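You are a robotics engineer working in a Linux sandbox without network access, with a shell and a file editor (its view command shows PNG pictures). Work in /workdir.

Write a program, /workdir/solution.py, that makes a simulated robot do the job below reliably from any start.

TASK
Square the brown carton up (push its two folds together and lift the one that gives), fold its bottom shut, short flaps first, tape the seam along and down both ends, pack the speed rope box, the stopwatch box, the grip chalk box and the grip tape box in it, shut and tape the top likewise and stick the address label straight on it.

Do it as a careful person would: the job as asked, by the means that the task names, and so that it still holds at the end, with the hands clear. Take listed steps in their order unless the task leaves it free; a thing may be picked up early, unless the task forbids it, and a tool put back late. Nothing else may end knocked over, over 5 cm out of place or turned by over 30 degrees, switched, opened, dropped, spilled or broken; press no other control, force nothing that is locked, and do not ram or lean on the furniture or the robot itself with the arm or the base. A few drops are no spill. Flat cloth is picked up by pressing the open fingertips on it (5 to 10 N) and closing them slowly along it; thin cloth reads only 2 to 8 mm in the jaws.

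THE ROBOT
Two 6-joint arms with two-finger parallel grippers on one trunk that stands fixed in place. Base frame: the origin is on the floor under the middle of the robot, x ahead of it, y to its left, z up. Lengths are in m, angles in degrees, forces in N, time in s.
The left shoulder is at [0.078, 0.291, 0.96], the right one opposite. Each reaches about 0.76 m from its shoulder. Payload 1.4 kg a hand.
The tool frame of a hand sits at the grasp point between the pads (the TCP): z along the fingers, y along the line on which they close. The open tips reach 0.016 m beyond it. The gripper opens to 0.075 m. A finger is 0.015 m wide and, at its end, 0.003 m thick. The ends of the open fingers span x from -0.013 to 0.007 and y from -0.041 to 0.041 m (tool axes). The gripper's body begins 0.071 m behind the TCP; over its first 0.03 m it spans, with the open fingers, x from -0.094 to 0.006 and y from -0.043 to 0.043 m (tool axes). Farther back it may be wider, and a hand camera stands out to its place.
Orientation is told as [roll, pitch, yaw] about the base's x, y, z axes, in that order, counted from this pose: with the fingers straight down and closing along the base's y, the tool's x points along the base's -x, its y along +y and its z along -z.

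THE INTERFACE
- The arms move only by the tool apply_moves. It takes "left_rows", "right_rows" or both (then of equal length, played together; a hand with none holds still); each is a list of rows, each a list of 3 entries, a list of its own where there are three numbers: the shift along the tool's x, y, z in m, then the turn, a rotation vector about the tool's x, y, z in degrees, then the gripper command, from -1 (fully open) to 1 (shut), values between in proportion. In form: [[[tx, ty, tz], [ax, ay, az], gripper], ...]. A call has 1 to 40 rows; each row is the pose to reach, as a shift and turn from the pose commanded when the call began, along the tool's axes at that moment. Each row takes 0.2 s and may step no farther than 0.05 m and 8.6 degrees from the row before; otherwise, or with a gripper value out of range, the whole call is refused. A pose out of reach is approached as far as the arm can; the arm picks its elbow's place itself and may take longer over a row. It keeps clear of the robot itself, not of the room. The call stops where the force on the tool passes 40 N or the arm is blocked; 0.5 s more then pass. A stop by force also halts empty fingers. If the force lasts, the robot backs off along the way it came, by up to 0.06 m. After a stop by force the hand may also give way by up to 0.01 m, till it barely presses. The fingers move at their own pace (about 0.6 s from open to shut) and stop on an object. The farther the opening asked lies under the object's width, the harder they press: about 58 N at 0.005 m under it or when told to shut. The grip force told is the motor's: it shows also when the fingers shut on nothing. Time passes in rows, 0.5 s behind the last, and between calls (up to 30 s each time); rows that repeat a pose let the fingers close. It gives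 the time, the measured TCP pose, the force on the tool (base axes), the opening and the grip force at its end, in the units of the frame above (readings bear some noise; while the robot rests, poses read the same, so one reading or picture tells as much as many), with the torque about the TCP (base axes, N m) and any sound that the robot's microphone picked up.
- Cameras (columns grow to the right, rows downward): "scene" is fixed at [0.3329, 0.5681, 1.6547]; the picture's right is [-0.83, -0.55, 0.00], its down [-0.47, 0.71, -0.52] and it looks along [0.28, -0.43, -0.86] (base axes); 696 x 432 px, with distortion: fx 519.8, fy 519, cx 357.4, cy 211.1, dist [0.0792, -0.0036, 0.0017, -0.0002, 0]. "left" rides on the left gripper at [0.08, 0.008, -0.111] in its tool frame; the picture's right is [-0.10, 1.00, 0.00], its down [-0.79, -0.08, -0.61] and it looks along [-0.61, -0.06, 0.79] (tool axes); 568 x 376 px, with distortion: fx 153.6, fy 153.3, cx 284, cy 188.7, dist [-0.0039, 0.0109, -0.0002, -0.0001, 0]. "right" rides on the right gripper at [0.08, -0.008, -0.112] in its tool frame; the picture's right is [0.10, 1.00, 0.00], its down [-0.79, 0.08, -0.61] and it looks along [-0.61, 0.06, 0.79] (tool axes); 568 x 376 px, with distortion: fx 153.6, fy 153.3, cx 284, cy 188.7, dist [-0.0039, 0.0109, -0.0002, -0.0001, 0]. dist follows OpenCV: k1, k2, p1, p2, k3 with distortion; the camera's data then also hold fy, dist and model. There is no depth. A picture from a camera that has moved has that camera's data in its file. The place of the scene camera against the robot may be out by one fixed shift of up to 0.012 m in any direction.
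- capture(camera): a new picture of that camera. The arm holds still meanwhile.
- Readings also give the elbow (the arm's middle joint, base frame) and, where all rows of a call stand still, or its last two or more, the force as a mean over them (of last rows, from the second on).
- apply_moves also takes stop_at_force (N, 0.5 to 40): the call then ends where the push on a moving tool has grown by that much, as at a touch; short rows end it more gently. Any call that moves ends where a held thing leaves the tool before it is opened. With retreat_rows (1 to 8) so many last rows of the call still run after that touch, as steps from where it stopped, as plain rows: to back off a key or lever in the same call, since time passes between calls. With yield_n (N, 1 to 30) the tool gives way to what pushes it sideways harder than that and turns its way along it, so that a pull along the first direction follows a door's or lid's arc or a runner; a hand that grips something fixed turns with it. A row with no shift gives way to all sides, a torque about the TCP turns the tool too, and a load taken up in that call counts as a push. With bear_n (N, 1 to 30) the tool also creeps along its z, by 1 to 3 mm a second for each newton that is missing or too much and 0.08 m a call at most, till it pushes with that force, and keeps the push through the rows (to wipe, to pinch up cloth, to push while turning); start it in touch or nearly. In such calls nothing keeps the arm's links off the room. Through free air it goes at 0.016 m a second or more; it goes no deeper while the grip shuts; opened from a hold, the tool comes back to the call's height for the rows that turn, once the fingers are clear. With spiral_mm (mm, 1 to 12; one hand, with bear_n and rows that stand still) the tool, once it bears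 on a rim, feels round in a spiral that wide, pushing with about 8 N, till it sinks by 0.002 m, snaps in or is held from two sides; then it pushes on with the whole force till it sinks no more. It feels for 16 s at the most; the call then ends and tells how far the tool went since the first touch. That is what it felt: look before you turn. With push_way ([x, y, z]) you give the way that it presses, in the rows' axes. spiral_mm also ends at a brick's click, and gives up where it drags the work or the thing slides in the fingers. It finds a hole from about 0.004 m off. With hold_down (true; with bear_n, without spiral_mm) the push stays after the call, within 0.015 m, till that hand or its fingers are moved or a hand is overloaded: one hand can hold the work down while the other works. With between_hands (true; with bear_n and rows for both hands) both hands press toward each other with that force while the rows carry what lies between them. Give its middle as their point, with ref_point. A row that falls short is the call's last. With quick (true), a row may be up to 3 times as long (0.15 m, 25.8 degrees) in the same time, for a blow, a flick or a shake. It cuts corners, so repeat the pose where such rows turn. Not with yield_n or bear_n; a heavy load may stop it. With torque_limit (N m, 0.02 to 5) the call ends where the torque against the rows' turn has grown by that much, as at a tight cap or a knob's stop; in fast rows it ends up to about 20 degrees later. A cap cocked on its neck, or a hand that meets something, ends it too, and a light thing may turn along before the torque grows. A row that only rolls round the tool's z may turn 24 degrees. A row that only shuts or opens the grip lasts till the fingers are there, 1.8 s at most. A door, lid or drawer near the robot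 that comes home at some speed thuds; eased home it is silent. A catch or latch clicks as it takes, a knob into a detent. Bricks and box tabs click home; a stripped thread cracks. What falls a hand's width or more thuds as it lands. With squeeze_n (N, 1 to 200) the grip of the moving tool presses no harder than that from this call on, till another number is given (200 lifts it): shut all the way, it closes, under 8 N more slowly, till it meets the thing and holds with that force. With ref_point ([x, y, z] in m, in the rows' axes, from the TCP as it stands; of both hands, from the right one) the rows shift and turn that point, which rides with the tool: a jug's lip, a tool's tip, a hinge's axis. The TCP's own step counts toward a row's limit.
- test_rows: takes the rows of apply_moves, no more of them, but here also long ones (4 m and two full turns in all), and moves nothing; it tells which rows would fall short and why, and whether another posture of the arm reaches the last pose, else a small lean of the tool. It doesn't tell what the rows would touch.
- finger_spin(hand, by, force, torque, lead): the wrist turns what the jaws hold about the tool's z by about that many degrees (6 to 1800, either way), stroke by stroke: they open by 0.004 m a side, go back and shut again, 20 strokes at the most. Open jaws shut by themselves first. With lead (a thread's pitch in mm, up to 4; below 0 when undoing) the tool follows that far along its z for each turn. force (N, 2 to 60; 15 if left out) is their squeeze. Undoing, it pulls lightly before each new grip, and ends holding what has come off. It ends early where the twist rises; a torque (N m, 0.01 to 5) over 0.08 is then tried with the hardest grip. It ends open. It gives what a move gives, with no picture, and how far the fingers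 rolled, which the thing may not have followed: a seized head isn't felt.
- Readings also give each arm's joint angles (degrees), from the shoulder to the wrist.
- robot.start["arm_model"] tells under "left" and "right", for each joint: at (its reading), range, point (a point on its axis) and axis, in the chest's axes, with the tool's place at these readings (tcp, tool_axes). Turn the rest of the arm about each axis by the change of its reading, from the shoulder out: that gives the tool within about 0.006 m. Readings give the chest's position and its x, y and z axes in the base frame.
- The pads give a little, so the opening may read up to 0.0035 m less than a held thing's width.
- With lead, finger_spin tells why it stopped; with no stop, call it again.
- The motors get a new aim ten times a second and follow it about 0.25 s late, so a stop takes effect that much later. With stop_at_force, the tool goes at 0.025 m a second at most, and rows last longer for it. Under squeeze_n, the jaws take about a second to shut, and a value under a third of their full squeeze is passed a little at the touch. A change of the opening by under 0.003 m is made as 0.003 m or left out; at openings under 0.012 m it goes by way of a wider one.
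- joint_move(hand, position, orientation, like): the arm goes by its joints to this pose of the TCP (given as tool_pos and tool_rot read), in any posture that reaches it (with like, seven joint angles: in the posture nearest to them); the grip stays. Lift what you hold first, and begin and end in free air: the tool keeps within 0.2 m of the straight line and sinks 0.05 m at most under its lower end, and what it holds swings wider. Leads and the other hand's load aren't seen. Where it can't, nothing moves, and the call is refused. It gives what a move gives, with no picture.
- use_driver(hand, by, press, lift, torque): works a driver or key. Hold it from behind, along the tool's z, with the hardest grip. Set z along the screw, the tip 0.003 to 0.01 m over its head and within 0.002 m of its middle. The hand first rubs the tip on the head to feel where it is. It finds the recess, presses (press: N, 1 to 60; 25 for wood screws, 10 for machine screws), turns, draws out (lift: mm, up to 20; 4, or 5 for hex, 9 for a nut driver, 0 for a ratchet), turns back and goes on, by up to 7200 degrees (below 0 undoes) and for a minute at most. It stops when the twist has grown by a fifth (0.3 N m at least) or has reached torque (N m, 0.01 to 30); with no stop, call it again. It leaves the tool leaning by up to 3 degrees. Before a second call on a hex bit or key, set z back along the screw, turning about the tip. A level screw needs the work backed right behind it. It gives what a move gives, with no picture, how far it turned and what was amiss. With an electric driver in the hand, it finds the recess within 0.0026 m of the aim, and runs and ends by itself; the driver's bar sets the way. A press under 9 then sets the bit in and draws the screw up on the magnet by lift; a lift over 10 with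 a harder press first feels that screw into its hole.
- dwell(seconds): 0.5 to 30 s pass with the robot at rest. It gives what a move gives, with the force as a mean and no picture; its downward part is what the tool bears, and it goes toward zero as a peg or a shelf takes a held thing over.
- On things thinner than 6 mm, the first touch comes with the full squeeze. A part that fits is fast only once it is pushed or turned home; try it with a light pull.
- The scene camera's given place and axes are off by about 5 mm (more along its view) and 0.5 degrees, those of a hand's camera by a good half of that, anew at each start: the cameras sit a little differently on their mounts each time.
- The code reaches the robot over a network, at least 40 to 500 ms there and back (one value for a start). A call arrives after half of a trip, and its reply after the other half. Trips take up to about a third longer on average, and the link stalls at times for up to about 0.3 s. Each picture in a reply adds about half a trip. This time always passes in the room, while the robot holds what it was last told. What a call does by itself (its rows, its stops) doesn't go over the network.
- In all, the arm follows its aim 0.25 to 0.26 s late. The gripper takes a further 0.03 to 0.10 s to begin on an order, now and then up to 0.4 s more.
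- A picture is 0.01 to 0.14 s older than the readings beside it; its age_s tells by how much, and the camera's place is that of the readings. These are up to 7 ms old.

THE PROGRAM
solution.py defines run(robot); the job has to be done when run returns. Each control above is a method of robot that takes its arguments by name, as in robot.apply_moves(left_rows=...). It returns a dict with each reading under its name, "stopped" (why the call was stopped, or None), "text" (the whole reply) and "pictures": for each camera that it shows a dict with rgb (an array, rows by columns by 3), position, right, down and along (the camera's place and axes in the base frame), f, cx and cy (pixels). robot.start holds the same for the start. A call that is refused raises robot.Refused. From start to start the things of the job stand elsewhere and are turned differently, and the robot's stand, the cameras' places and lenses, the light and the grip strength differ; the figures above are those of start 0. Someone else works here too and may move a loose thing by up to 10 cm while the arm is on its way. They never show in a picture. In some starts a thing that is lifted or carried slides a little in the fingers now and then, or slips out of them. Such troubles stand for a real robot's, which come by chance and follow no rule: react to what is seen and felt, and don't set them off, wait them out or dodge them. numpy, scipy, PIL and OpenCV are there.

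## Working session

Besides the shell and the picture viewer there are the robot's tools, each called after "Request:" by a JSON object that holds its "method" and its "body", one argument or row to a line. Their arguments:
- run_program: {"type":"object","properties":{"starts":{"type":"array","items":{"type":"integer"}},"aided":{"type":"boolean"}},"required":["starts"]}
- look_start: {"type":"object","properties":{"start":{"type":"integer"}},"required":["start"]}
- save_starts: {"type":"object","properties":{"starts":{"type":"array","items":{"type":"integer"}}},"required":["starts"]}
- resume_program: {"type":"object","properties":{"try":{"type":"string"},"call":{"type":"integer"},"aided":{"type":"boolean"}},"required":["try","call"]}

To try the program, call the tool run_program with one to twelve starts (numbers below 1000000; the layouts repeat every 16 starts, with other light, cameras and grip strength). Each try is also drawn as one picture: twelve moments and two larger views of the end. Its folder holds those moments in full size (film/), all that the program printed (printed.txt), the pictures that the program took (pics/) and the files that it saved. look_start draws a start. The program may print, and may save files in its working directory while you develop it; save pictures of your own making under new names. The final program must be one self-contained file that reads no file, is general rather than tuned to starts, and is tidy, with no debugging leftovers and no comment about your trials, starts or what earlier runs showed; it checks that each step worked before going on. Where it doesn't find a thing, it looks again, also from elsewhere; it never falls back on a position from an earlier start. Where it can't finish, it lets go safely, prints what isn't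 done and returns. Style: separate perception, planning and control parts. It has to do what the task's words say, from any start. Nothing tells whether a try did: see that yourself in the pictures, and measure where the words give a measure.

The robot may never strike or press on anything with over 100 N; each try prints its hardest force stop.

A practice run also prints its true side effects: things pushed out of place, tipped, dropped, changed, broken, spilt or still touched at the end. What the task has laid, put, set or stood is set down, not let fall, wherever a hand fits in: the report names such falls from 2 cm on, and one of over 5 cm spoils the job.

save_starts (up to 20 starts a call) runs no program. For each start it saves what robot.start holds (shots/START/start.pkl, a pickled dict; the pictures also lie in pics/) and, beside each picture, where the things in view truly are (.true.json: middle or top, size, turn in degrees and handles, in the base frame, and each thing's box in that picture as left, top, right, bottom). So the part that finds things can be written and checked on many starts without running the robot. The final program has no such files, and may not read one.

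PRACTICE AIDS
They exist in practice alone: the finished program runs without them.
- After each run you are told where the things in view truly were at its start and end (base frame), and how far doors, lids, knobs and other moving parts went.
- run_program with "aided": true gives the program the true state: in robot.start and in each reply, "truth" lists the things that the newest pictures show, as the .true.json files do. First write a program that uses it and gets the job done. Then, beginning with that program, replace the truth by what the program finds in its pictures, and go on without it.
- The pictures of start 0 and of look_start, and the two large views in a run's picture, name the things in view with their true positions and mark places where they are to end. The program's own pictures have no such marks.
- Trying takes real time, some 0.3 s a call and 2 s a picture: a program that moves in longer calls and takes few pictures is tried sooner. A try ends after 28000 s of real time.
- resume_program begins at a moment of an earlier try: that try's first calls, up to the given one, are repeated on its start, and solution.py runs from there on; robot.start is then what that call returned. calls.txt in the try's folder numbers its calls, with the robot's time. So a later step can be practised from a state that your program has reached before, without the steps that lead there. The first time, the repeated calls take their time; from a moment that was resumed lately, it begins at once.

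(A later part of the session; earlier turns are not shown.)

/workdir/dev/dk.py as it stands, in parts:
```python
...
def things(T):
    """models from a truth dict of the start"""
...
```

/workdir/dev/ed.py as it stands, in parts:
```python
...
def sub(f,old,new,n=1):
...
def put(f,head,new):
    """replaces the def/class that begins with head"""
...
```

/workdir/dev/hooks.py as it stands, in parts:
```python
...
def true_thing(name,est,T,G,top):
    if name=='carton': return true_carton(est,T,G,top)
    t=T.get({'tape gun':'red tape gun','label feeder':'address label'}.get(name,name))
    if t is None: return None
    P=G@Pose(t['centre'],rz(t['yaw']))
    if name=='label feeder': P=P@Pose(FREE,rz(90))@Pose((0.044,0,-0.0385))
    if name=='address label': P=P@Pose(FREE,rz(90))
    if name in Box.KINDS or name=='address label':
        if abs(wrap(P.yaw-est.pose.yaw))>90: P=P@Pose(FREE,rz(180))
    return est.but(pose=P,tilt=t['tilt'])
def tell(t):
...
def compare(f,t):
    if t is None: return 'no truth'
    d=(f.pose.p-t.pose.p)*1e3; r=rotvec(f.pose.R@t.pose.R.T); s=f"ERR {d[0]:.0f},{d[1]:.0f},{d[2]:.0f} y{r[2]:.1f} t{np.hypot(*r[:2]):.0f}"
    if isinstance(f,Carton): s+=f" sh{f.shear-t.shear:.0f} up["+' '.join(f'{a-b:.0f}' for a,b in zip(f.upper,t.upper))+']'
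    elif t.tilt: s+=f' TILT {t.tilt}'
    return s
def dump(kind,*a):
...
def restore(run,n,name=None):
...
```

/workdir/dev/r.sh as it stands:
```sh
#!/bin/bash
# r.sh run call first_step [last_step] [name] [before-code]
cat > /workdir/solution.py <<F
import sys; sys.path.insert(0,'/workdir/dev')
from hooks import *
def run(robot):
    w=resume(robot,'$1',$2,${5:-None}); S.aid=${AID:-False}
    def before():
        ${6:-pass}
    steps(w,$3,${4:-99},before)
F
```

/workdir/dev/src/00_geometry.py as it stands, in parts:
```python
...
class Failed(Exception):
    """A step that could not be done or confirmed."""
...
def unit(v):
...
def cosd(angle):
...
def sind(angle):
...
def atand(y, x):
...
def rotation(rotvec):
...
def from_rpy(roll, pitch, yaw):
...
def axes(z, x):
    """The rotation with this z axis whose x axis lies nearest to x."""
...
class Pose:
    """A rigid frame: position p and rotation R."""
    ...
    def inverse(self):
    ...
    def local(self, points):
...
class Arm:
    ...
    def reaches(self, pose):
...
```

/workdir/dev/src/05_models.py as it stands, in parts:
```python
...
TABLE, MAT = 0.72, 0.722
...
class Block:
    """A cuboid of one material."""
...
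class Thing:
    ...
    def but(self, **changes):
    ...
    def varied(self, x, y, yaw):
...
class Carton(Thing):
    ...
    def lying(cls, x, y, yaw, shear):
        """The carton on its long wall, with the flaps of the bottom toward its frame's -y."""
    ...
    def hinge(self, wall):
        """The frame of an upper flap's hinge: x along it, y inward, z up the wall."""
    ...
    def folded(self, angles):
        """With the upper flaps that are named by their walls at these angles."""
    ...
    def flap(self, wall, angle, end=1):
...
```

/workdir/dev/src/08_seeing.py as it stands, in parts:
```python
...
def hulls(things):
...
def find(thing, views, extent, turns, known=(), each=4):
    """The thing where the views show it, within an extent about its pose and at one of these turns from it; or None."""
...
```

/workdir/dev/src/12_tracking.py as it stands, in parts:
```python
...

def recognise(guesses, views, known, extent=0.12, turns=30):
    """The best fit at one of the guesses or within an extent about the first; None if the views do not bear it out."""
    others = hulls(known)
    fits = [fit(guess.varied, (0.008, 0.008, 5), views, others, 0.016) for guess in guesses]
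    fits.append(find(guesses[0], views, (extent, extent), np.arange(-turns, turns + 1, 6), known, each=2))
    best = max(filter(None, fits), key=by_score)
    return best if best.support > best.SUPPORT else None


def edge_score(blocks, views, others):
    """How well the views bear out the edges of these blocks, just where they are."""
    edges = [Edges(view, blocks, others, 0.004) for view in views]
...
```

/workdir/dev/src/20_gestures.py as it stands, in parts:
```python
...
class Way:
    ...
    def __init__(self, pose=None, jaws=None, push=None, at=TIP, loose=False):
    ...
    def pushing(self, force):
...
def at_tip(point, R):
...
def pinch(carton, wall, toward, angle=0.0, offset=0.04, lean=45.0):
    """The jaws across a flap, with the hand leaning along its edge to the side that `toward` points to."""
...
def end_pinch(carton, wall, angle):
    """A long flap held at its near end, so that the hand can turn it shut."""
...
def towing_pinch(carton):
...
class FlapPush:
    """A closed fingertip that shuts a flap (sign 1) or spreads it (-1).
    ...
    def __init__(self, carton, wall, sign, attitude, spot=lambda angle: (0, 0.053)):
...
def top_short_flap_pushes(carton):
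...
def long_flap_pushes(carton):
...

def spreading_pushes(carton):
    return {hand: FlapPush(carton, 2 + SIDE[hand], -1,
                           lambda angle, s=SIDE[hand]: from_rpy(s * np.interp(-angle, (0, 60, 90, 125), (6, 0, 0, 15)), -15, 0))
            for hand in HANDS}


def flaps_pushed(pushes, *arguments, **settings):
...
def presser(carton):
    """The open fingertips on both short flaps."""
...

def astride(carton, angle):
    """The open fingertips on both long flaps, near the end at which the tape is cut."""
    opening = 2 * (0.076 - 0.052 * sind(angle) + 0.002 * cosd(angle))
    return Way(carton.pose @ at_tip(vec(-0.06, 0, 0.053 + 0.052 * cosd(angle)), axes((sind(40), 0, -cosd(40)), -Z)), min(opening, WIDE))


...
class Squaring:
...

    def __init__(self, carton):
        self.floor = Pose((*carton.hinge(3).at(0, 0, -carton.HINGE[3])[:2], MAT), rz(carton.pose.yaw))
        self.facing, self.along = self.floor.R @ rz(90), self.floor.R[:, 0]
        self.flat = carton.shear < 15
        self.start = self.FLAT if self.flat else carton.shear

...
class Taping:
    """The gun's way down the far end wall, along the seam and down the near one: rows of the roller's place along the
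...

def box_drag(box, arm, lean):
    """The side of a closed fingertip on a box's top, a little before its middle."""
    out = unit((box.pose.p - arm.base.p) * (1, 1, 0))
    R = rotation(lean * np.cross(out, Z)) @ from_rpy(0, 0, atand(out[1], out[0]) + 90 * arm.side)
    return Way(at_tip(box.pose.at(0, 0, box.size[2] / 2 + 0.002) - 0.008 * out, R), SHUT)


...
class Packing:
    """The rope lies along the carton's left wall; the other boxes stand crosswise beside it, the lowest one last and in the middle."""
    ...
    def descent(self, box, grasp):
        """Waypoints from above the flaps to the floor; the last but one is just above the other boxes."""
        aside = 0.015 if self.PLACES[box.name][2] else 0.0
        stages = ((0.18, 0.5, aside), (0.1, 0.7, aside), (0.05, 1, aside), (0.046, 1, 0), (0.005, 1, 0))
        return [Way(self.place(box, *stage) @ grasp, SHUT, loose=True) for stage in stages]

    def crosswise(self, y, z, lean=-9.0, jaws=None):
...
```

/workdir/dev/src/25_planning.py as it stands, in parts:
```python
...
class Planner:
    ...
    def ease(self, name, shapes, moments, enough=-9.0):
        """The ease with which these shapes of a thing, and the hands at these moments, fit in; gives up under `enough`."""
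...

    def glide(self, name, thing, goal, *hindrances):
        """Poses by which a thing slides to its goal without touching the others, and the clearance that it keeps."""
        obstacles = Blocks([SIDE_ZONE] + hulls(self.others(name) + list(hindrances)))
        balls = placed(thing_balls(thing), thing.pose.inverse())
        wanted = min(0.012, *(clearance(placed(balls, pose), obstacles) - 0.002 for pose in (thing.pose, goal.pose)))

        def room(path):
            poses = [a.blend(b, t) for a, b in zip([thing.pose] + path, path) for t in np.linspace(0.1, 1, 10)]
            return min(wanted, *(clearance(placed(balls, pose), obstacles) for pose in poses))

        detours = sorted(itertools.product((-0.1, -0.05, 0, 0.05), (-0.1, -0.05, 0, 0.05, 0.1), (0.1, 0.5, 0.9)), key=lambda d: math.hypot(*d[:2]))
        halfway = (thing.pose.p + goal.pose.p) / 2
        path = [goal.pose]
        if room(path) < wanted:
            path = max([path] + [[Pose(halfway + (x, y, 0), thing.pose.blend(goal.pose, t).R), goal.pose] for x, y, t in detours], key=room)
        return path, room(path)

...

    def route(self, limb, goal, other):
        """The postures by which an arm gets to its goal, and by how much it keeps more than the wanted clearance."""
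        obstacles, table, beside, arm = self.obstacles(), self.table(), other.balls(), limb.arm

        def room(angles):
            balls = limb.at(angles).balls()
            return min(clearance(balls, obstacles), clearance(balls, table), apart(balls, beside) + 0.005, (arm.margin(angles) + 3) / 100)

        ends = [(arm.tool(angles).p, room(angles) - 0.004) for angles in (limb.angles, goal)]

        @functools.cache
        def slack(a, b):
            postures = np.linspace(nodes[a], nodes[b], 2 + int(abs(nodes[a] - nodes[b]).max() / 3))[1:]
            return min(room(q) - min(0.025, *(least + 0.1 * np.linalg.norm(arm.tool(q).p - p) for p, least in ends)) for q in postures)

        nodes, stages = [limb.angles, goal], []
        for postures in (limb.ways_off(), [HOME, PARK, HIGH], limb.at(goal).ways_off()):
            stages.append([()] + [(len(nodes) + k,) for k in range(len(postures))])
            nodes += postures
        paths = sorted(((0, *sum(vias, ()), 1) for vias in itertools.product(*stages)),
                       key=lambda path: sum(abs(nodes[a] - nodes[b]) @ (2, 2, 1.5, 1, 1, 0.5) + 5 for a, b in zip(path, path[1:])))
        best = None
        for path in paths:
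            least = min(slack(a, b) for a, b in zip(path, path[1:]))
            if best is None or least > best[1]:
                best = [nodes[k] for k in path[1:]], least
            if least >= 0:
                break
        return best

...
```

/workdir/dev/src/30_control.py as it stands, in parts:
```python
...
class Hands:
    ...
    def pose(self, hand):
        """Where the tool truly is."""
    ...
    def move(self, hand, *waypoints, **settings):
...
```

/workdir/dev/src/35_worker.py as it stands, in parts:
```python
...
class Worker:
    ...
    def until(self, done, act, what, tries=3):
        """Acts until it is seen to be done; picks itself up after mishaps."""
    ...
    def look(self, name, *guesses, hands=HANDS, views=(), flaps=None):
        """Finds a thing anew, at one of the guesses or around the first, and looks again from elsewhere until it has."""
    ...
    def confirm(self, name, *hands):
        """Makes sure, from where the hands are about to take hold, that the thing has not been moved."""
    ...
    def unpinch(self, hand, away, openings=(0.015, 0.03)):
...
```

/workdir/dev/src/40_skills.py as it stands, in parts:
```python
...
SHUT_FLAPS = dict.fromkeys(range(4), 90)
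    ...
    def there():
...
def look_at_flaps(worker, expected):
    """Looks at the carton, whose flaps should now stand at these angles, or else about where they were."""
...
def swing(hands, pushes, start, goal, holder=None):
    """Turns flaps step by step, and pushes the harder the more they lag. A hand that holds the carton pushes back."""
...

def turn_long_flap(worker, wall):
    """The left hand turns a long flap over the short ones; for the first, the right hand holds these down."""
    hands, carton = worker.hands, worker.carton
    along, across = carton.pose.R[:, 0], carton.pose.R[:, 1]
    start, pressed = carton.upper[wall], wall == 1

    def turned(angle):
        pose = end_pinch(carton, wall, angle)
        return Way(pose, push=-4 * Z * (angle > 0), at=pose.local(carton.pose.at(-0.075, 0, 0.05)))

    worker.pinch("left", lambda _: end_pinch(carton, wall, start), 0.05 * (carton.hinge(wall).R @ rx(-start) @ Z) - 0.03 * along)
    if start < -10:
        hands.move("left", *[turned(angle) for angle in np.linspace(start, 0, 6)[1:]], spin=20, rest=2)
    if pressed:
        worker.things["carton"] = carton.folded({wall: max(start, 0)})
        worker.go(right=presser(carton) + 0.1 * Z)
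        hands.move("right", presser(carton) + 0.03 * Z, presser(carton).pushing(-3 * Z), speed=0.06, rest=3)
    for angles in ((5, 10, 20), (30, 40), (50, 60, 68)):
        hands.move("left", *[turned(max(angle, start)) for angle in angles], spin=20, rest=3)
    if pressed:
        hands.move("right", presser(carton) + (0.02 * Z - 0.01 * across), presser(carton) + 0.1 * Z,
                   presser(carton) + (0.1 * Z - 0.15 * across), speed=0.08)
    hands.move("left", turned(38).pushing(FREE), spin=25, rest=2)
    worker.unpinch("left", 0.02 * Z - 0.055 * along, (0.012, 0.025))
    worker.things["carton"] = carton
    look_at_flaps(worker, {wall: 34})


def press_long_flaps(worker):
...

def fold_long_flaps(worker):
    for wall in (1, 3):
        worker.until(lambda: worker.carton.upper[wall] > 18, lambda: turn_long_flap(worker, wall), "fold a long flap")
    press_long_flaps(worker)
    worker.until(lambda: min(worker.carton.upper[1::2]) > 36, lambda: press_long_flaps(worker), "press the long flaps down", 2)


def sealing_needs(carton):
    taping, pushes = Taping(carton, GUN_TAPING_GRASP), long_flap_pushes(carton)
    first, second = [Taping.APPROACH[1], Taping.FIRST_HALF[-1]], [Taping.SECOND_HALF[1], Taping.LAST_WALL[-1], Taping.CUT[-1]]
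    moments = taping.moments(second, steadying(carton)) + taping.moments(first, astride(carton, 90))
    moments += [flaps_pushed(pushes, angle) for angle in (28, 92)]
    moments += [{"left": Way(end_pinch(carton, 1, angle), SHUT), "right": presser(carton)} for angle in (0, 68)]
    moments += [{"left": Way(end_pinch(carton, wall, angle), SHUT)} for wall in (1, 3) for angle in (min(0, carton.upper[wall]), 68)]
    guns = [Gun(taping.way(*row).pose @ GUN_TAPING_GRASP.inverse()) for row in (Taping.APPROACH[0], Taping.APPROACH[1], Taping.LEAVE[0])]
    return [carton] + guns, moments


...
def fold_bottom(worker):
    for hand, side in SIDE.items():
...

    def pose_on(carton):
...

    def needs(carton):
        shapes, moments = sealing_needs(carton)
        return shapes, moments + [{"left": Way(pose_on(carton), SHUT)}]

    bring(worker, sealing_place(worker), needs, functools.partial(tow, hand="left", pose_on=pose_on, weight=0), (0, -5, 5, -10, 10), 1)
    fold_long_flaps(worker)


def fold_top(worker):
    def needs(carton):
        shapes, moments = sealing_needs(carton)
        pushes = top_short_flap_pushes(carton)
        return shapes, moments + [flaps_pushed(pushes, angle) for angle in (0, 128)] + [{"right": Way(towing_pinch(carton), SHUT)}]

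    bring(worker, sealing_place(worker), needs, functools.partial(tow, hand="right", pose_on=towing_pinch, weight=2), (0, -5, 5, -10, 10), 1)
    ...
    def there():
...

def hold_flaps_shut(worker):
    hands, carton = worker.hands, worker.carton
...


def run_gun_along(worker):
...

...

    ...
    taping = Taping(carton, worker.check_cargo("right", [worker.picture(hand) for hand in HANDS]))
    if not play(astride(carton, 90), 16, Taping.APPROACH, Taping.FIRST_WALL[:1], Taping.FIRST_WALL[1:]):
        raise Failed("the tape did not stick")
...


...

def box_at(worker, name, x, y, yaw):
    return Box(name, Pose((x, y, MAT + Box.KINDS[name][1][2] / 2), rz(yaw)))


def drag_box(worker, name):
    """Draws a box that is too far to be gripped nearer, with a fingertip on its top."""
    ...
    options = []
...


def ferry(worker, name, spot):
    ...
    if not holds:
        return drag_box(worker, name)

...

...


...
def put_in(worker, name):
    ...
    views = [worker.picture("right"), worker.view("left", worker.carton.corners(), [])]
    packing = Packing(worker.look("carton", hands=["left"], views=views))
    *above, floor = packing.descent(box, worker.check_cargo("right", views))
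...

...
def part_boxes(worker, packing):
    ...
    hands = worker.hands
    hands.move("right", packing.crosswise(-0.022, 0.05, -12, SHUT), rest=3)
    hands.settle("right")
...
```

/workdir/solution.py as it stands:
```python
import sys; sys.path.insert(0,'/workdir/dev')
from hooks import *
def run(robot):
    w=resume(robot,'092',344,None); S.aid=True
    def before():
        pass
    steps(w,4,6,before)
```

```bash
cd /workdir/dev
python - <<'EOF'
from ed import *
put('20_','def box_drag','''
def box_drags(arm, box):
    """The side of a closed fingertip on a box's top, a little before its middle, from all sides and with what each way costs."""
    outward = atand(*(box.pose.p - arm.base.p)[1::-1])
    for lean, turn, spin in itertools.product((30, 38, 44, 50), range(-120, 121, 20), (90, -90)):
        out = rz(outward + turn) @ X
        R = rotation(lean * np.cross(out, Z)) @ from_rpy(0, 0, outward + turn + spin)
        yield lean / 60, box.pose.inverse() @ at_tip(box.pose.at(0, 0, box.size[2] / 2 + 0.002) - 0.008 * out, R)
''')
sub('25_','''    def route(self, limb, goal, other):''','''    def drag(self, name, spot):
        """The hand, its touch and the goal for drawing a box toward a spot; None if there is no way."""
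        box, mat = self.things[name], self.things["mat"]
        step = [] if box.pose.p[2] > MAT + box.size[2] / 2 - 0.001 else [mat.but(pose=mat.pose + 0.015 * Z)]

        def worth(there, cost, hand, touch):
            return self.ease(name, [], [{hand: Way(there.pose @ touch, SHUT)}], enough=-1) - cost

        def far(there):
            return np.linalg.norm(there.pose.p - spot.pose.p)

        touches = [(cost, hand, touch) for hand, arm in self.arms.items() for cost, touch in box_drags(arm, box)
                   if arm.reaches(box.pose @ touch) > 1]
        touches = sorted(touches, key=lambda touch: -worth(box, *touch))[:12]
        goals = [box.varied(length * cosd(way), length * sind(way), 0) for way in range(0, 360, 15) for length in (0.02, 0.04, 0.07, 0.1)]
        for goal in sorted(goals, key=far):
            if not touches or far(goal) > far(box) - 0.008:
                return None
            path, room = self.glide(name, box, goal, *step, detours=False)
            if room > min(0.002, self.glide(name, box, box, *step, detours=False)[1] - 0.001):
                best = max(touches, key=lambda touch: min(worth(box, *touch), worth(goal, *touch)))
                if worth(goal, *best) > min(worth(box, *touches[0]), -0.6) - 0.3 > -2.2:
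                    return *best[1:], goal

    def route(self, limb, goal, other):''')
sub('25_','''def glide(self, name, thing, goal, *hindrances):''','''def glide(self, name, thing, goal, *hindrances, detours=True):''')
sub('25_','''        detours = sorted(itertools''','''        bends = sorted(itertools''')
sub('25_','''        if room(path) < wanted:''','''        if detours and room(path) < wanted:''')
sub('25_','''for x, y, t in detours]''','''for x, y, t in bends]''')
put('40_','def drag_box','''
def drag_box(worker, name, spot):
    """Draws a box that cannot be gripped where it lies toward a spot, with a fingertip on its top."""
    hands, box, plan = worker.hands, worker.things[name], worker.planner.drag(name, spot)
    if not plan:
        raise Failed(f"the {name} is out of reach")
    hand, touch, goal = plan
    back, shift = 0.04 * Z - 0.04 * (box.pose @ touch).R[:, 2], goal.pose.p - box.pose.p
    worker.go(**{hand: Way(box.pose @ touch, SHUT) + back})
    touch = Way(worker.confirm(name, hand).pose @ touch, SHUT)
    hands.move(hand, touch + 0.01 * Z, touch.pushing(-4 * Z), speed=0.05, rest=2)
    hands.move(hand, Way(push=2.5 * unit(shift) - 4 * Z), touch.pose + shift, Way(push=FREE), speed=0.03)
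    hands.move(hand, touch + (shift + 0.015 * Z), touch + (shift + back))
    worker.look(name, goal, box, hands=[hand])
''')
sub('40_','return drag_box(worker, name)','return drag_box(worker, name, spot)')
EOF
sed -n '/^class Box/,/^class Gun/p' src/05_models.py; sed -n '/^class Thing/,/^class /p' src/05_models.py | head -50
cat > x.py <<'EOF'
from hooks import *
w=restore('093',496,'ferry'); P=w.planner; n='grip chalk box'; b=w.things[n]; print(tell(b))
t0=time.time(); r=P.drag(n,box_at(w,n,0.39,0.057,0)); print(time.time()-t0)
if r: print(r[0],tell(r[2]),(b.pose@r[1]).R[:,2].round(2),P.ease(n,[],[{r[0]:Way(b.pose@r[1],SHUT)}]))
EOF
python x.py
```

```text
class Box(Thing):
    """One of the goods. Its size is given as it lies: length, width, height."""

    KINDS = {"speed rope box": ("orange", vec(0.15, 0.048, 0.036)), "grip chalk box": ("green", vec(0.07, 0.052, 0.036)),
             "grip tape box": ("purple", vec(0.09, 0.046, 0.034)), "stopwatch box": ("blue", vec(0.085, 0.056, 0.028))}
    CENTRE_OF_MASS, WEIGHT = FREE, 1.1

    def __init__(self, name, pose):
        super().__init__(pose)
        self.name = name
        self.colour, self.size = self.KINDS[name]

    def blocks(self):
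        return [Block(self.pose, self.size, self.colour)]


class Gun(Thing):
class Thing:
    """Something with a pose; its blocks follow from that."""

    SUPPORT = 0.3  # the share of its edges that pictures must show for it to count as found

    def __init__(self, pose):
        self.pose = pose

    def but(self, **changes):
        other = copy.copy(self)
        other.__dict__.update(changes)
        return other

    def varied(self, x, y, yaw):
        return self.but(pose=Pose(self.pose.p + (x, y, 0), rz(yaw) @ self.pose.R))

    def put(self, x, y, yaw):
        return self.varied(x - self.pose.p[0], y - self.pose.p[1], yaw - self.pose.yaw)

    def hull(self):
        """Blocks that cover all of it."""
        return self.blocks()

    def marks(self):
        """Blocks whose colours it shows from every side."""
        return self.blocks()

    def corners(self):
        return np.vstack([block.corners() for block in self.blocks()])

    def footing(self):
        """The points that have to stand over the table."""
        return self.pose.p[None]


class Mat(Thing):
(0.403,-0.047,0.740) y-2
0.11073660850524902
left (0.403,0.053,0.740) y-2 [ 0.26 -0.56 -0.79] 0.980207120836698
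```

```bash
cd /workdir/dev; AID=True ./r.sh 093 496 5 7 "'put_in'"
```

```text
(no output)
```

Request:
{"method": "resume_program", "body": {
  "try": "093_start3",
  "call": 496,
  "aided": true
}}

```text
start 3: the program ran to its end; ended at 2070 s after 326 calls; force stops 0; side effects: none; picture: runs/094_start3/film.png
truly, at the start (base frame, m): brown carton middle [0.482, -0.024, 0.724], turned -102.0 degrees; speed rope box middle [0.516, 0.324, 0.738], turned 65.0 degrees; brown carton inside top [0.441, -0.016, 0.8], turned -102.0 degrees; stopwatch box middle [0.387, 0.178, 0.735], turned 100.0 degrees; grip chalk box middle [0.701, -0.032, 0.738], turned -16.0 degrees; grip tape box middle [0.638, 0.22, 0.737], turned 117.0 degrees; address label middle [0.746, -0.263, 0.795], turned -77.0 degrees; brown carton back bottom flap middle [0.367, -0.153, 0.733], turned to 0.0 degrees (shut 90.0, open 0.0); brown carton left bottom flap middle [0.406, 0.017, 0.73], turned to 0.0 degrees (shut 90.0, open 0.0); brown carton back wall middle [0.451, -0.171, 0.733], turned to 178.0 degrees (shut 90.0, open 0.0); brown carton front bottom flap middle [0.397, -0.007, 0.724], turned to 0.0 degrees (shut 90.0, open 0.0); brown carton left wall middle [0.487, 0.0, 0.73], turned to 2.0 degrees (shut 90.0, open 0.0); brown carton back top flap middle [0.536, -0.189, 0.733], turned to 0.0 degrees (shut 90.0, open 0.0); brown carton left top flap middle [0.568, -0.016, 0.73], turned to 0.0 degrees (shut 90.0, open 0.0); brown carton front top flap middle [0.567, -0.042, 0.724], turned to 0.0 degrees (shut 90.0, open 0.0); red tape gun middle [0.51, -0.42, 0.749], turned 1.0 degrees
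truly, at the end (base frame, m): brown carton middle [0.483, -0.154, 0.772], turned 155.0 degrees; speed rope box middle [0.524, -0.034, 0.747], turned -25.0 degrees; brown carton inside top [0.516, -0.085, 0.73], turned 155.0 degrees; stopwatch box middle [0.504, -0.105, 0.741], turned 66.0 degrees; grip chalk box middle [0.565, -0.133, 0.747], turned -117.0 degrees; grip tape box middle [0.437, -0.073, 0.746], turned 65.0 degrees; address label middle [0.746, -0.263, 0.795], turned -77.0 degrees; brown carton front top flap middle [0.469, -0.185, 0.838], turned to -62.1 degrees (shut 90.0, open 0.0); brown carton back top flap middle [0.545, -0.021, 0.858], turned to 10.1 degrees (shut 90.0, open 0.0); brown carton back wall middle [0.548, -0.015, 0.772], turned to 90.4 degrees (shut 90.0, open 0.0); brown carton left top flap middle [0.574, -0.112, 0.827], turned to 72.7 degrees (shut 90.0, open 0.0); brown carton right top flap middle [0.457, -0.057, 0.825], turned to 76.3 degrees (shut 90.0, open 0.0); brown carton right wall middle [0.423, -0.041, 0.772], turned to 89.6 degrees (shut 90.0, open 0.0); brown carton left wall middle [0.608, -0.128, 0.772], turned to 89.6 degrees (shut 90.0, open 0.0); brown carton right bottom flap middle [0.458, -0.057, 0.727], turned to 89.7 degrees (shut 90.0, open 0.0); brown carton left bottom flap middle [0.573, -0.112, 0.727], turned to 89.7 degrees (shut 90.0, open 0.0)
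truly, parts that move: brown carton back bottom flap turns from 90 (shut) to 0 (open) degrees: 0 at the start, 0 to 90.3 on the way, 90 at the end; brown carton left bottom flap turns from 90 (shut) to 0 (open) degrees: 0 at the start, 0 to 90 on the way, 89.7 at the end; brown carton back wall turns from 90 (shut) to 0 (open) degrees: 178 at the start, 90.4 to 178 on the way, 90.4 at the end; brown carton front bottom flap turns from 90 (shut) to 0 (open) degrees: 0 at the start, 0 to 90.3 on the way, 90 at the end; brown carton left wall turns from 90 (shut) to 0 (open) degrees: 2 at the start, 2 to 89.6 on the way, 89.6 at the end; brown carton back top flap turns from 90 (shut) to 0 (open) degrees: 0 at the start, -128.2 to 68.7 on the way, 10.1 at the end; brown carton left top flap turns from 90 (shut) to 0 (open) degrees: 0 at the start, 0 to 125.1 on the way, 72.7 at the end; brown carton front top flap turns from 90 (shut) to 0 (open) degrees: 0 at the start, -120.7 to 1.5 on the way, -62.1 at the end
While trying to bring the grip chalk box within reach: the fingers did not get hold of the grip chalk box
While trying to bring the grip chalk box within reach: the fingers did not get hold of the grip chalk box
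While trying to bring the grip chalk box within reach: the fingers did not get hold of the grip chalk box
While trying to bring the grip chalk box within reach: stopped in row 1 (left hand): the held thing left the tool; the commanded pose is now the measured one
While trying to bring the grip chalk box within reach: the fingers did not get hold of the grip chalk box
While trying to bring the grip chalk box within reach: stopped in row 1 (left hand): the held thing left the tool; the commanded pose is now the measured one
While trying to pack the grip chalk box: could not bring the grip chalk box within reach
While trying to bring the grip chalk box within reach: the fingers did not get hold of the grip chalk box
While trying to bring the grip chalk box within reach: the fingers met something
STOPPED could not fold a long flap
```

```bash
cd /workdir; cat > dev/tr.sh <<'EOF'
#!/bin/bash
# tr.sh run [first last]: compact trace
d=$(ls -d /workdir/runs/${1}*/ | tail -1)
grep -v "PRINT While" $d/trace.txt | sed -E 's/ zz1.0//g; s/([^0-9])0\.([0-9]{3})/\1.\2/g; s/-0\b/0/g; s/ [0-9.]+s *$//; s/ t0//; s/(grip |speed | box)//g; s/\[.stopped.*//; s/; the commanded.*//; s/ +/ /g; s/apply_moves None //' | awk -v a=${2:-0} -v b=${3:-99999} '{s=$0; sub(/^[ ~!]*/,"",s); n=s+0; if(n>0)m=n} m>=a && m<=b' | cut -c1-150
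EOF
chmod +x dev/tr.sh; dev/tr.sh 094
```

```text
496 1243s pack
 496 1243s put_in chalk
 496 1243s hand_over chalk
 496 1243s ferry chalk (.390,.057,.740) y0
 496 1243s drag_box chalk (.390,.057,.740) y0
 ~498 chalk 1v (.400,-.048,.740) y-2 sup0.45 ERR -2,-1,0 y0.2
 ~502 chalk 1v (.413,-.009,.740) y3 sup0.39 ERR 9,-7,-8 y2.9 TILT 90
 502 1263s ferry chalk (.390,.057,.740) y0
 ~504 chalk 1v NOT FOUND 0.2s true (.404,-.002,.748) y0
 510 FAILED in ferry: the fingers did not get hold of the chalk
 510 1283s recover
 ~520 carton 2v (.421,-.186,.772) y0 sh90 up[3 -60 -1 -62] sup0.44 ERR 0,0,0 y0.1 sh0 up[3 -1 -1 1]
 520 1303s ferry chalk (.390,.050,.740) y0
 ~522 chalk 1v (.405,-.014,.748) y8 sup0.33 ERR 1,-7,0 y-2.6 TILT 90
 528 FAILED in ferry: the fingers did not get hold of the chalk
 528 1323s recover
 ~538 carton 2v (.421,-.185,.772) y0 sh90 up[1 -61 -1 -63] sup0.42 ERR 0,0,0 y0.4 sh-1 up[1 -2 -1 0]
 538 1343s ferry chalk (.390,.050,.740) y0
 ~540 chalk 1v (.407,-.021,.748) y11 sup0.31 ERR 1,-8,0 y0.6 TILT 90
 544 FAILED in ferry: the fingers did not get hold of the chalk
 544 1360s recover
 ~554 carton 2v (.422,-.191,.772) y0 sh90 up[0 -61 -1 -62] sup0.43 ERR 1,0,0 y0.2 sh-1 up[0 -1 -1 1]
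 554 1380s ferry chalk (.390,.044,.740) y0
 ~556 chalk 1v (.406,-.025,.748) y8 sup0.33 ERR 1,-8,0 y-2.0 TILT 90
 !! 561 apply_moves stopped in row 1 (left hand): the held thing left the tool
 563 FAILED in ferry: stopped in row 1 (left hand): the held thing left the tool
 563 1398s recover
 ~573 carton 2v (.422,-.194,.772) y-1 sh90 up[1 -61 -1 -63] sup0.42 ERR 0,1,0 y0.4 sh0 up[1 -1 -1 0]
 573 1418s ferry chalk (.390,.040,.740) y0
 ~575 chalk 1v (.405,-.029,.748) y8 sup0.36 ERR 1,-7,0 y-1.8 TILT 90
 580 FAILED in ferry: the fingers did not get hold of the chalk
 580 1437s recover
 ~590 carton 2v (.423,-.199,.772) y0 sh90 up[1 -61 -1 -63] sup0.41 ERR 0,0,0 y0.6 sh-1 up[1 -2 -1 0]
 590 1457s ferry chalk (.390,.035,.740) y0
 ~592 chalk 1v (.401,-.035,.748) y8 sup0.32 ERR -4,-9,0 y-2.0 TILT 90
 !! 598 apply_moves stopped in row 1 (left hand): the held thing left the tool
 600 FAILED in ferry: stopped in row 1 (left hand): the held thing left the tool
 600 1477s recover
 ~610 carton 2v (.423,-.204,.772) y0 sh90 up[2 -61 -1 -64] sup0.40 ERR 0,1,0 y0.4 sh-1 up[2 -2 -1 -1]
 610 FAILED in hand_over: could not bring the chalk within reach
 610 FAILED in put_in: could not bring the chalk within reach
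 610 1498s recover
 ~620 carton 2v (.423,-.204,.772) y-1 sh90 up[3 -60 -1 -63] sup0.41 ERR 1,0,0 y0.2 sh0 up[3 -1 -1 -1]
 620 1517s put_in chalk
 620 1517s hand_over chalk
 620 1517s ferry chalk (.390,.031,.740) y0
 ~622 chalk 1v (.405,-.039,.748) y9 sup0.33 ERR 2,-8,0 y-1.2 TILT 90
 626 FAILED in ferry: the fingers did not get hold of the chalk
 626 1534s recover
 ~636 carton 2v (.423,-.208,.772) y0 sh90 up[1 -60 -1 -65] sup0.41 ERR 0,0,0 y0.5 sh0 up[1 -1 -1 -2]
 636 1554s ferry chalk (.390,.027,.740) y0
 ~639 chalk 1v NOT FOUND 0.1s true (.404,-.033,.748) y11
 644 FAILED in ferry: the fingers met something
 644 1574s recover
 ~653 carton 2v (.445,-.249,.772) y9 sh90 up[3 -74 0 -61] sup0.42 ERR 0,1,0 y0.1 sh0 up[3 3 0 1]
 ~655 chalk 1v NOT FOUND 0.1s true (.404,-.035,.740) y9
 ~666 carton 2v (.445,-.247,.772) y11 sh89 up[0 -77 0 -62] sup0.39 ERR -1,3,0 y1.8 sh-1 up[0 0 0 0]
 ~666 cargo chalk moved [-4. 1. -4.] [0. 1. 0.] sup0.54 ERR(tool) [1. 1. 0.] tilt 1 mine 1
 672 1642s put_in tape
 672 1642s hand_over tape
 672 1642s ferry tape (.390,-.014,.739) y0
 ~674 tape 1v (.642,.222,.737) y117 sup0.57 ERR -1,0,0 y0.1
 ~686 tape 1v (.390,-.018,.739) y-180 sup0.62 ERR -1,-1,0 y0.2
 ~689 tape 1v (.391,-.016,.739) y0 sup0.47 ERR -1,1,0 y0.2
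 ~698 carton 2v (.444,-.245,.772) y9 sh90 up[0 -77 0 -62] sup0.40 ERR -1,4,0 y0.6 sh0 up[0 0 0 0]
 ~698 cargo tape moved [-3. 1. -3.] [0. 2. 0.] sup0.58 ERR(tool) [ 0. 2. 0.] tilt 3 mine 2
 703 1724s part_boxes
 711 1744s put_in stopwatch
 711 1744s hand_over stopwatch
 711 1744s ferry stopwatch (.390,-.014,.736) y0
 ~713 stopwatch 1v (.392,.178,.734) y100 sup0.51 ERR 0,-1,-1 y0.2 TILT 1
 ~724 stopwatch 1v (.389,-.016,.736) y180 sup0.55 ERR -2,-1,0 y0.4
 ~727 stopwatch 1v (.390,-.014,.736) y-1 sup0.46 ERR 0,1,0 y0.2
 ~737 carton 2v (.444,-.245,.772) y9 sh91 up[0 -77 0 -62] sup0.36 ERR -1,5,0 y0.1 sh0 up[0 0 0 0]
 ~737 cargo stopwatch moved [-1. 1. -1.] [0. 0. 0.] sup0.54 ERR(tool) [0. 2. 2.] tilt 1 mine 1
743 1827s fold_top
 743 1827s tow (.532,-.080,.772) y-28 sh90 up[0 -77 0 -62]
 ~755 carton 2v (.523,-.089,.772) y-28 sh89 up[0 -77 0 -62] sup0.33 ERR -1,-4,0 y0.4 sh-1 up[0 0 -1 0]
 755 1868s press_top_short_flaps
 ~773 carton 2v NOT FOUND 0.6s true (.524,-.085,.772) y-28 sh90 up[68 -77 68 -62]
 773 1910s fold_long_flaps
 773 1910s turn_long_flap 1
 ~790 carton 2v NOT FOUND 0.6s true (.524,-.084,.772) y-27 sh90 up[72 10 76 -62]
 790 1968s turn_long_flap 1
 ~806 carton 2v (.520,-.085,.772) y-26 sh90 up[72 7 76 -62] sup0.34 ERR -2,-2,0 y0.1 sh0 up[0 -3 0 0]
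 806 2018s turn_long_flap 1
 ~822 carton 2v (.520,-.082,.772) y-25 sh90 up[73 9 76 -62] sup0.37 ERR -1,1,0 y0.2 sh0 up[0 -1 0 0]
 822 FAILED in fold_long_flaps: could not fold a long flap
 822 FAILED in fold_top: could not fold a long flap
 PRINT STOPPED could not fold a long flap
```

```bash
cd /workdir/dev
python - <<'EOF'
from ed import *
sub('05_','''    def hull(self):
        """Blocks that cover all of it."""''','''    def other_forms(self):
        """How else it may be found lying."""
        return []

    def hull(self):
        """Blocks that cover all of it."""''')
sub('05_','''    def blocks(self):
        return [Block(self.pose, self.size, self.colour)]
''','''    def other_forms(self):
        return [self.but(size=self.size[[0, 2, 1]], pose=self.pose + (self.size[1] - self.size[2]) / 2 * Z)]

    def on_the_mat(self):
        return self.pose.p[2] - self.size[2] / 2 > MAT - 0.001

    def blocks(self):
        return [Block(self.pose, self.size, self.colour)]
''')
sub('25_','box.pose.p[2] > MAT + box.size[2] / 2 - 0.001','box.on_the_mat()')
sub('20_','''box.size[2] / 2 + 0.002) - 0.008 * out, R)''','''box.size[2] / 2 + 0.002) - 0.008 * out * (not box.on_the_mat()), R)''')
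sub('20_',"on a box's top, a little before its middle, from all sides and with what each way costs.","on a box's top, from all sides and with what each way costs.")
put('12_','def recognise','''
def recognise(guesses, views, known, extent=0.12, turns=30):
    """The best fit at one of the guesses or within an extent about the first; None if the views do not bear it out."""
    others = hulls(known)
    fits = [fit(guess.varied, (0.008, 0.008, 5), views, others, 0.016) for guess in guesses]
    for k, form in enumerate([guesses[0]] + guesses[0].other_forms()):
        found = find(form, views, (extent, extent), np.arange(-turns, turns + 1, 6), known, each=2)
        fits += [found.but(score=found.score - 2 * k)] if found else []
    best = max(fits, key=by_score)
    return best if best.support > best.SUPPORT else None
''')
put('40_','def box_at','''
def box_at(worker, name, x, y, yaw):
    box = worker.things[name]
    return box.but(pose=Pose((x, y, MAT + box.size[2] / 2), rz(yaw)))
''')
# packing above taller boxes
sub('20_','''    def __init__(self, carton):
        self.frame = carton.pose
''','''    def __init__(self, carton, packed=()):
        self.frame, self.level = carton.pose, max([0.036] + [box.size[2] for box in packed])
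''')
sub('20_','(0.05, 1, aside), (0.046, 1, 0)','(self.level + 0.014, 1, aside), (self.level + 0.01, 1, 0)')
sub('40_','packing.crosswise(-0.022, 0.05, -12, SHUT)','packing.crosswise(-0.022, packing.level + 0.014, -12, SHUT)')
sub('40_','Packing(worker.look("carton", hands=["left"], views=views))','Packing(worker.look("carton", hands=["left"], views=views), worker.packed.values())')
# top long flaps
sub('20_','''def spreading_pushes(carton):''','''def covering_push(carton):
    """The right fingertip on the long flap that the left hand has turned."""
    return FlapPush(carton, 1, 1, lambda angle: rz(90) @ from_rpy(0, -25, 0), lambda angle: (-0.015, 0.056))


def spreading_pushes(carton):''')
put('20_','def astride','''
def astride(carton, angle, aside=False):
    """The open fingertips on both long flaps, near the end at which the tape is cut; set aside, they follow the left flap."""
    span = 2 * (0.076 - 0.052 * sind(angle) + 0.002 * cosd(angle))
    point = vec(-0.06, aside * max(0, span - WIDE) / 2, 0.053 + 0.052 * cosd(angle))
    return Way(carton.pose @ at_tip(point, axes((sind(40), 0, -cosd(40)), -Z)), min(span, WIDE))
''')
put('40_','def turn_long_flap','''
def spring_back(worker, bend):
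    """By how much a long flap springs back from this bend; by more once it has been spread."""
    return 58 if worker.packed else bend / 2


def turn_long_flap(worker, wall):
    """The left hand turns a long flap over the short ones; for the first, the right hand holds these down."""
    hands, carton = worker.hands, worker.carton
    along, across = carton.pose.R[:, 0], carton.pose.R[:, 1]
    start, bend = carton.upper[wall], 68

    def turned(angle):
        pose = end_pinch(carton, wall, angle)
        return Way(pose, push=-4 * Z * (angle > 0), at=pose.local(carton.pose.at(-0.075, 0, 0.05)))

    worker.pinch("left", lambda _: end_pinch(carton, wall, start), 0.05 * (carton.hinge(wall).R @ rx(-start) @ Z) - 0.03 * along)
    if start < -10:
        hands.move("left", *[turned(angle) for angle in np.linspace(start, 0, 6)[1:]], spin=20, rest=2)
    if wall == 1:
        worker.things["carton"] = carton.folded({wall: max(start, 0)})
        worker.go(right=presser(carton) + 0.1 * Z)
        hands.move("right", presser(carton) + 0.03 * Z, presser(carton).pushing(-3 * Z), speed=0.06, rest=3)
    for angles in ((5, 10, 20), (30, 40), (50, 60, bend)):
        hands.move("left", *[turned(max(angle, start)) for angle in angles], spin=20, rest=3)
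    if wall == 1:
        hands.move("right", presser(carton) + (0.02 * Z - 0.01 * across), presser(carton) + 0.08 * Z, speed=0.08)
    if wall == 1 and worker.packed:
        push, bend = covering_push(carton), 92
        hands.move("right", push.way(65, gap=0.03), push.way(65), push.way(65, 0.3), speed=0.06, rest=2)
        worker.unpinch("left", -0.06 * along, (0.012,))
        hands.move("right", push.way(78, 0.38), push.way(92, 0.48), speed=0.04, rest=2)
        hands.move("right", push.way(70, 0.1), push.way(50), push.way(34), push.way(34, gap=0.02, beyond=0.04), speed=0.05)
    else:
        if wall == 1:
            hands.move("right", presser(carton) + (0.1 * Z - 0.15 * across), speed=0.08)
        hands.move("left", turned(bend - spring_back(worker, bend) + 4).pushing(FREE), spin=25, rest=2)
        worker.unpinch("left", 0.02 * Z - 0.055 * along, (0.012, 0.025))
    worker.things["carton"] = carton
    look_at_flaps(worker, {wall: bend - spring_back(worker, bend)})
''')
put('40_','def fold_long_flaps','''
def fold_long_flaps(worker):
    for wall, least in ((1, 18), (3, 52 - spring_back(worker, 68))):
        worker.until(lambda: worker.carton.upper[wall] > least, lambda: turn_long_flap(worker, wall), "fold a long flap")
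''')
sub('40_','''(0, -5, 5, -10, 10), 1)
    fold_long_flaps(worker)
''','''(0, -5, 5, -10, 10), 1)
    fold_long_flaps(worker)
    worker.until(lambda: min(worker.carton.upper[1::2]) > 41, lambda: press_long_flaps(worker), "press the long flaps down")
''')
put('40_','def hold_flaps_shut','''
def holding_force(worker):
    return 21 if worker.packed else 16


def hold_flaps_shut(worker):
    """Flaps that stand too far apart for the left hand's span are brought down one after the other."""
    hands, carton = worker.hands, worker.carton
    helped, push = bool(worker.packed) and min(carton.upper[1::2]) < 50, long_flap_pushes(carton)["right"]
    if helped:
        worker.go(right=push.way(carton.upper[3] - 3, gap=0.015) + 0.04 * Z)
        hands.move("right", push.way(carton.upper[3] - 3, gap=0.012), speed=0.06, rest=2)
        swing(hands, {"right": push}, carton.upper[3], 88)
        hands.move("right", push.way(92, 0.48), speed=0.04)
        worker.things["carton"] = carton.folded({3: 90})
    start = min(carton.upper[1] if helped else np.mean(carton.upper[1::2]), 80) - 3
    worker.go(left=astride(carton, start, helped) + 0.04 * Z)
    hands.move("left", astride(carton, start, helped) + 0.005 * Z, speed=0.05)
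    stages = [(max(angle, start), share * holding_force(worker) / (1 + helped))
              for angle, share in ((45, 0.15), (55, 0.3), (65, 0.55), (75, 0.75), (85, 0.9), (90, 1))]
    hands.move("left", *[astride(carton, angle, helped).pushing(-force * Z) for angle, force in stages],
               Way(push=-holding_force(worker) * Z), speed=0.04, rest=3)
    if helped:
        hands.move("right", Way(push=FREE), push.way(90, gap=0.05) + 0.03 * Z, speed=0.08)
    if hands.lag("left")[2] < -0.012:
        raise Failed("the long flaps did not go down")
    worker.look("carton", carton.folded(SHUT_FLAPS))
''')
sub('40_','astride(carton, 90), 16,','astride(carton, 90), holding_force(worker),',2)
sub('40_','''    moments += [flaps_pushed(pushes, angle) for angle in (28, 92)]
''','')
sub('40_','''    taping, pushes = Taping(carton, GUN_TAPING_GRASP), long_flap_pushes(carton)
''','''    taping = Taping(carton, GUN_TAPING_GRASP)
''')
sub('40_','''        return shapes, moments + [{"left": Way(pose_on(carton), SHUT)}]''','''        return shapes, moments + [flaps_pushed(long_flap_pushes(carton), angle) for angle in (28, 92)] + [{"left": Way(pose_on(carton), SHUT)}]''')
sub('40_','''        pushes = top_short_flap_pushes(carton)
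        return shapes, moments + [flaps_pushed(pushes, angle) for angle in (0, 128)] + [{"right": Way(towing_pinch(carton), SHUT)}]
''','''        pushes, near = top_short_flap_pushes(carton), long_flap_pushes(carton)["right"]
        moments += [{"left": Way(end_pinch(carton, 1, 68), SHUT), "right": covering_push(carton).way(65)},
                    {"left": astride(carton, 35, True), "right": near.way(90)}, {"right": near.way(5)}]
        return shapes, moments + [flaps_pushed(pushes, angle) for angle in (0, 128)] + [{"right": Way(towing_pinch(carton), SHUT)}]
''')
EOF
python - <<'EOF'
s=open('/workdir/dev/hooks.py').read()
s=s.replace("""    return est.but(pose=P,tilt=t['tilt'])""","""    if name in Box.KINDS:
        size=Box.KINDS[name][1]; est=est.but(size=size[[0,2,1]] if 60<t['tilt']<120 else size)
    return est.but(pose=P,tilt=t['tilt'])""")
s=s.replace("""    elif t.tilt: s+=f' TILT {t.tilt}'""","""    elif t.tilt: s+=f' TILT {t.tilt}'
    if isinstance(f,Box) and f.size[1]!=t.size[1]: s+=' WRONGFORM'""")
s=s.replace("QUIET={","QUIET={'spring_back','holding_force',")
open('/workdir/dev/hooks.py','w').write(s)
EOF
cat > x.py <<'EOF'
from hooks import *
w=restore('094',773,'fold_long_flaps'); P=w.planner; c=w.carton
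for m in [{"left": Way(end_pinch(c, 1, 68), SHUT), "right": covering_push(c).way(65)},{"right": covering_push(c).way(34,gap=0.02,beyond=0.04)},{"left": astride(c, 35, True), "right": long_flap_pushes(c)['right'].way(90)},{"left": astride(c, 90, True), "right": long_flap_pushes(c)['right'].way(90)}, {"right": long_flap_pushes(c)['right'].way(5)}]: print(P.ease('carton',[],[m]))
EOF
python x.py; python lk.py 094 502 522 540 556 575 592 622 639 655 674 713; AID=True ./r.sh 094 773 7 99 "'fold_long_flaps'" "fold_long_flaps(w)"
```

```text
1.0
0.9
1.0
1.0
1.0
502 grip chalk box ('(0.405,-0.001,0.748) y1', np.float64(0.52), 'ERR 0,1,0 y0.3 t0 TILT 90') (0.404,-0.002,0.748) y0
522 grip chalk box ('(0.405,-0.014,0.748) y8', np.float64(0.33), 'ERR 1,-7,0 y-2.6 t0 TILT 90 WRONGFORM') (0.404,-0.007,0.748) y10
540 grip chalk box ('(0.401,-0.014,0.756) y9', np.float64(0.41), 'ERR -4,-1,8 y-1.5 t0 TILT 90') (0.405,-0.013,0.748) y10
556 grip chalk box ('(0.406,-0.025,0.748) y8', np.float64(0.33), 'ERR 1,-8,0 y-2.0 t0 TILT 90 WRONGFORM') (0.405,-0.017,0.748) y10
575 grip chalk box ('(0.405,-0.029,0.748) y8', np.float64(0.36), 'ERR 1,-7,0 y-1.8 t0 TILT 90 WRONGFORM') (0.404,-0.022,0.748) y10
592 grip chalk box ('(0.401,-0.027,0.756) y10', np.float64(0.42), 'ERR -4,-1,8 y-0.4 t0 TILT 90') (0.404,-0.026,0.748) y10
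622 grip chalk box ('(0.399,-0.029,0.756) y10', np.float64(0.38), 'ERR -5,2,8 y-0.3 t0 TILT 90') (0.404,-0.031,0.748) y10
639 grip chalk box ('(0.402,-0.035,0.756) y11', np.float64(0.32), 'ERR -2,-2,8 y-0.4 t0 TILT 90') (0.404,-0.033,0.748) y11
655 grip chalk box None (0.404,-0.035,0.740) y9
674 grip tape box ('(0.642,0.222,0.737) y117', np.float64(0.57), 'ERR -1,0,0 y0.1 t0') (0.643,0.222,0.737) y117
713 stopwatch box ('(0.392,0.178,0.734) y100', np.float64(0.51), 'ERR 0,-1,-1 y-0.2 t0 TILT 1') (0.392,0.179,0.735) y100
```

Request:
{"method": "resume_program", "body": {
  "try": "094_start3",
  "call": 773,
  "aided": true
}}

```text
start 3: the program ran to its end; ended at 2213 s after 106 calls; force stops 0; side effects: pp gun is still touched; picture: runs/095_start3/film.png
truly, at the start (base frame, m): brown carton middle [0.482, -0.024, 0.724], turned -102.0 degrees; speed rope box middle [0.516, 0.324, 0.738], turned 65.0 degrees; brown carton inside top [0.441, -0.016, 0.8], turned -102.0 degrees; stopwatch box middle [0.387, 0.178, 0.735], turned 100.0 degrees; grip chalk box middle [0.701, -0.032, 0.738], turned -16.0 degrees; grip tape box middle [0.638, 0.22, 0.737], turned 117.0 degrees; address label middle [0.746, -0.263, 0.795], turned -77.0 degrees; brown carton back bottom flap middle [0.367, -0.153, 0.733], turned to 0.0 degrees (shut 90.0, open 0.0); brown carton left bottom flap middle [0.406, 0.017, 0.73], turned to 0.0 degrees (shut 90.0, open 0.0); brown carton back wall middle [0.451, -0.171, 0.733], turned to 178.0 degrees (shut 90.0, open 0.0); brown carton front bottom flap middle [0.397, -0.007, 0.724], turned to 0.0 degrees (shut 90.0, open 0.0); brown carton left wall middle [0.487, 0.0, 0.73], turned to 2.0 degrees (shut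 90.0, open 0.0); brown carton back top flap middle [0.536, -0.189, 0.733], turned to 0.0 degrees (shut 90.0, open 0.0); brown carton left top flap middle [0.568, -0.016, 0.73], turned to 0.0 degrees (shut 90.0, open 0.0); brown carton front top flap middle [0.567, -0.042, 0.724], turned to 0.0 degrees (shut 90.0, open 0.0); red tape gun middle [0.51, -0.42, 0.749], turned 1.0 degrees
truly, at the end (base frame, m): brown carton middle [0.572, -0.006, 0.772], turned -145.0 degrees; speed rope box middle [0.488, 0.09, 0.747], turned 35.0 degrees; address label middle [0.746, -0.263, 0.795], turned -77.0 degrees; red tape gun middle [0.611, -0.087, 1.044], turned -37.0 degrees; brown carton right top flap middle [0.475, 0.02, 0.824], turned to 78.8 degrees (shut 90.0, open 0.0); brown carton front top flap middle [0.57, -0.004, 0.858], turned to 3.9 degrees (shut 90.0, open 0.0); brown carton right wall middle [0.444, -0.001, 0.772], turned to 89.9 degrees (shut 90.0, open 0.0); brown carton back top flap middle [0.489, 0.112, 0.857], turned to 14.3 degrees (shut 90.0, open 0.0); brown carton left top flap middle [0.581, 0.094, 0.824], turned to 78.8 degrees (shut 90.0, open 0.0); brown carton back wall middle [0.484, 0.12, 0.772], turned to 90.1 degrees (shut 90.0, open 0.0); brown carton left wall middle [0.611, 0.115, 0.772], turned to 89.9 degrees (shut 90.0, open 0.0); label feeder middle [0.785, -0.253, 0.757], turned -77.0 degrees; carton leaflet middle [0.871, 0.115, 0.853], turned -88.0 degrees
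truly, parts that move: brown carton back bottom flap turns from 90 (shut) to 0 (open) degrees: 0 at the start, 0 to 90.1 on the way, 90 at the end; brown carton left bottom flap turns from 90 (shut) to 0 (open) degrees: 0 at the start, 0 to 89.8 on the way, 89.7 at the end; brown carton back wall turns from 90 (shut) to 0 (open) degrees: 178 at the start, 90.1 to 178 on the way, 90.1 at the end; brown carton front bottom flap turns from 90 (shut) to 0 (open) degrees: 0 at the start, 0 to 90.1 on the way, 90 at the end; brown carton left wall turns from 90 (shut) to 0 (open) degrees: 2 at the start, 2 to 89.9 on the way, 89.9 at the end; brown carton back top flap turns from 90 (shut) to 0 (open) degrees: 0 at the start, -128.2 to 90.3 on the way, 14.3 at the end; brown carton left top flap turns from 90 (shut) to 0 (open) degrees: 0 at the start, 0 to 119.9 on the way, 78.8 at the end; brown carton front top flap turns from 90 (shut) to 0 (open) degrees: 0 at the start, -63.1 to 67.1 on the way, 3.9 at the end
While trying to tape the seam: stopped in row 22 (left hand): the arm was blocked (hand on something outside); the commanded pose is now the measured one
While trying to tape the seam: the right hand cannot reach [0.678, 0.015, 1.057]
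While trying to tape the seam: the right hand cannot reach [0.642, 0.14, 1.057]
STOPPED could not tape the seam
```

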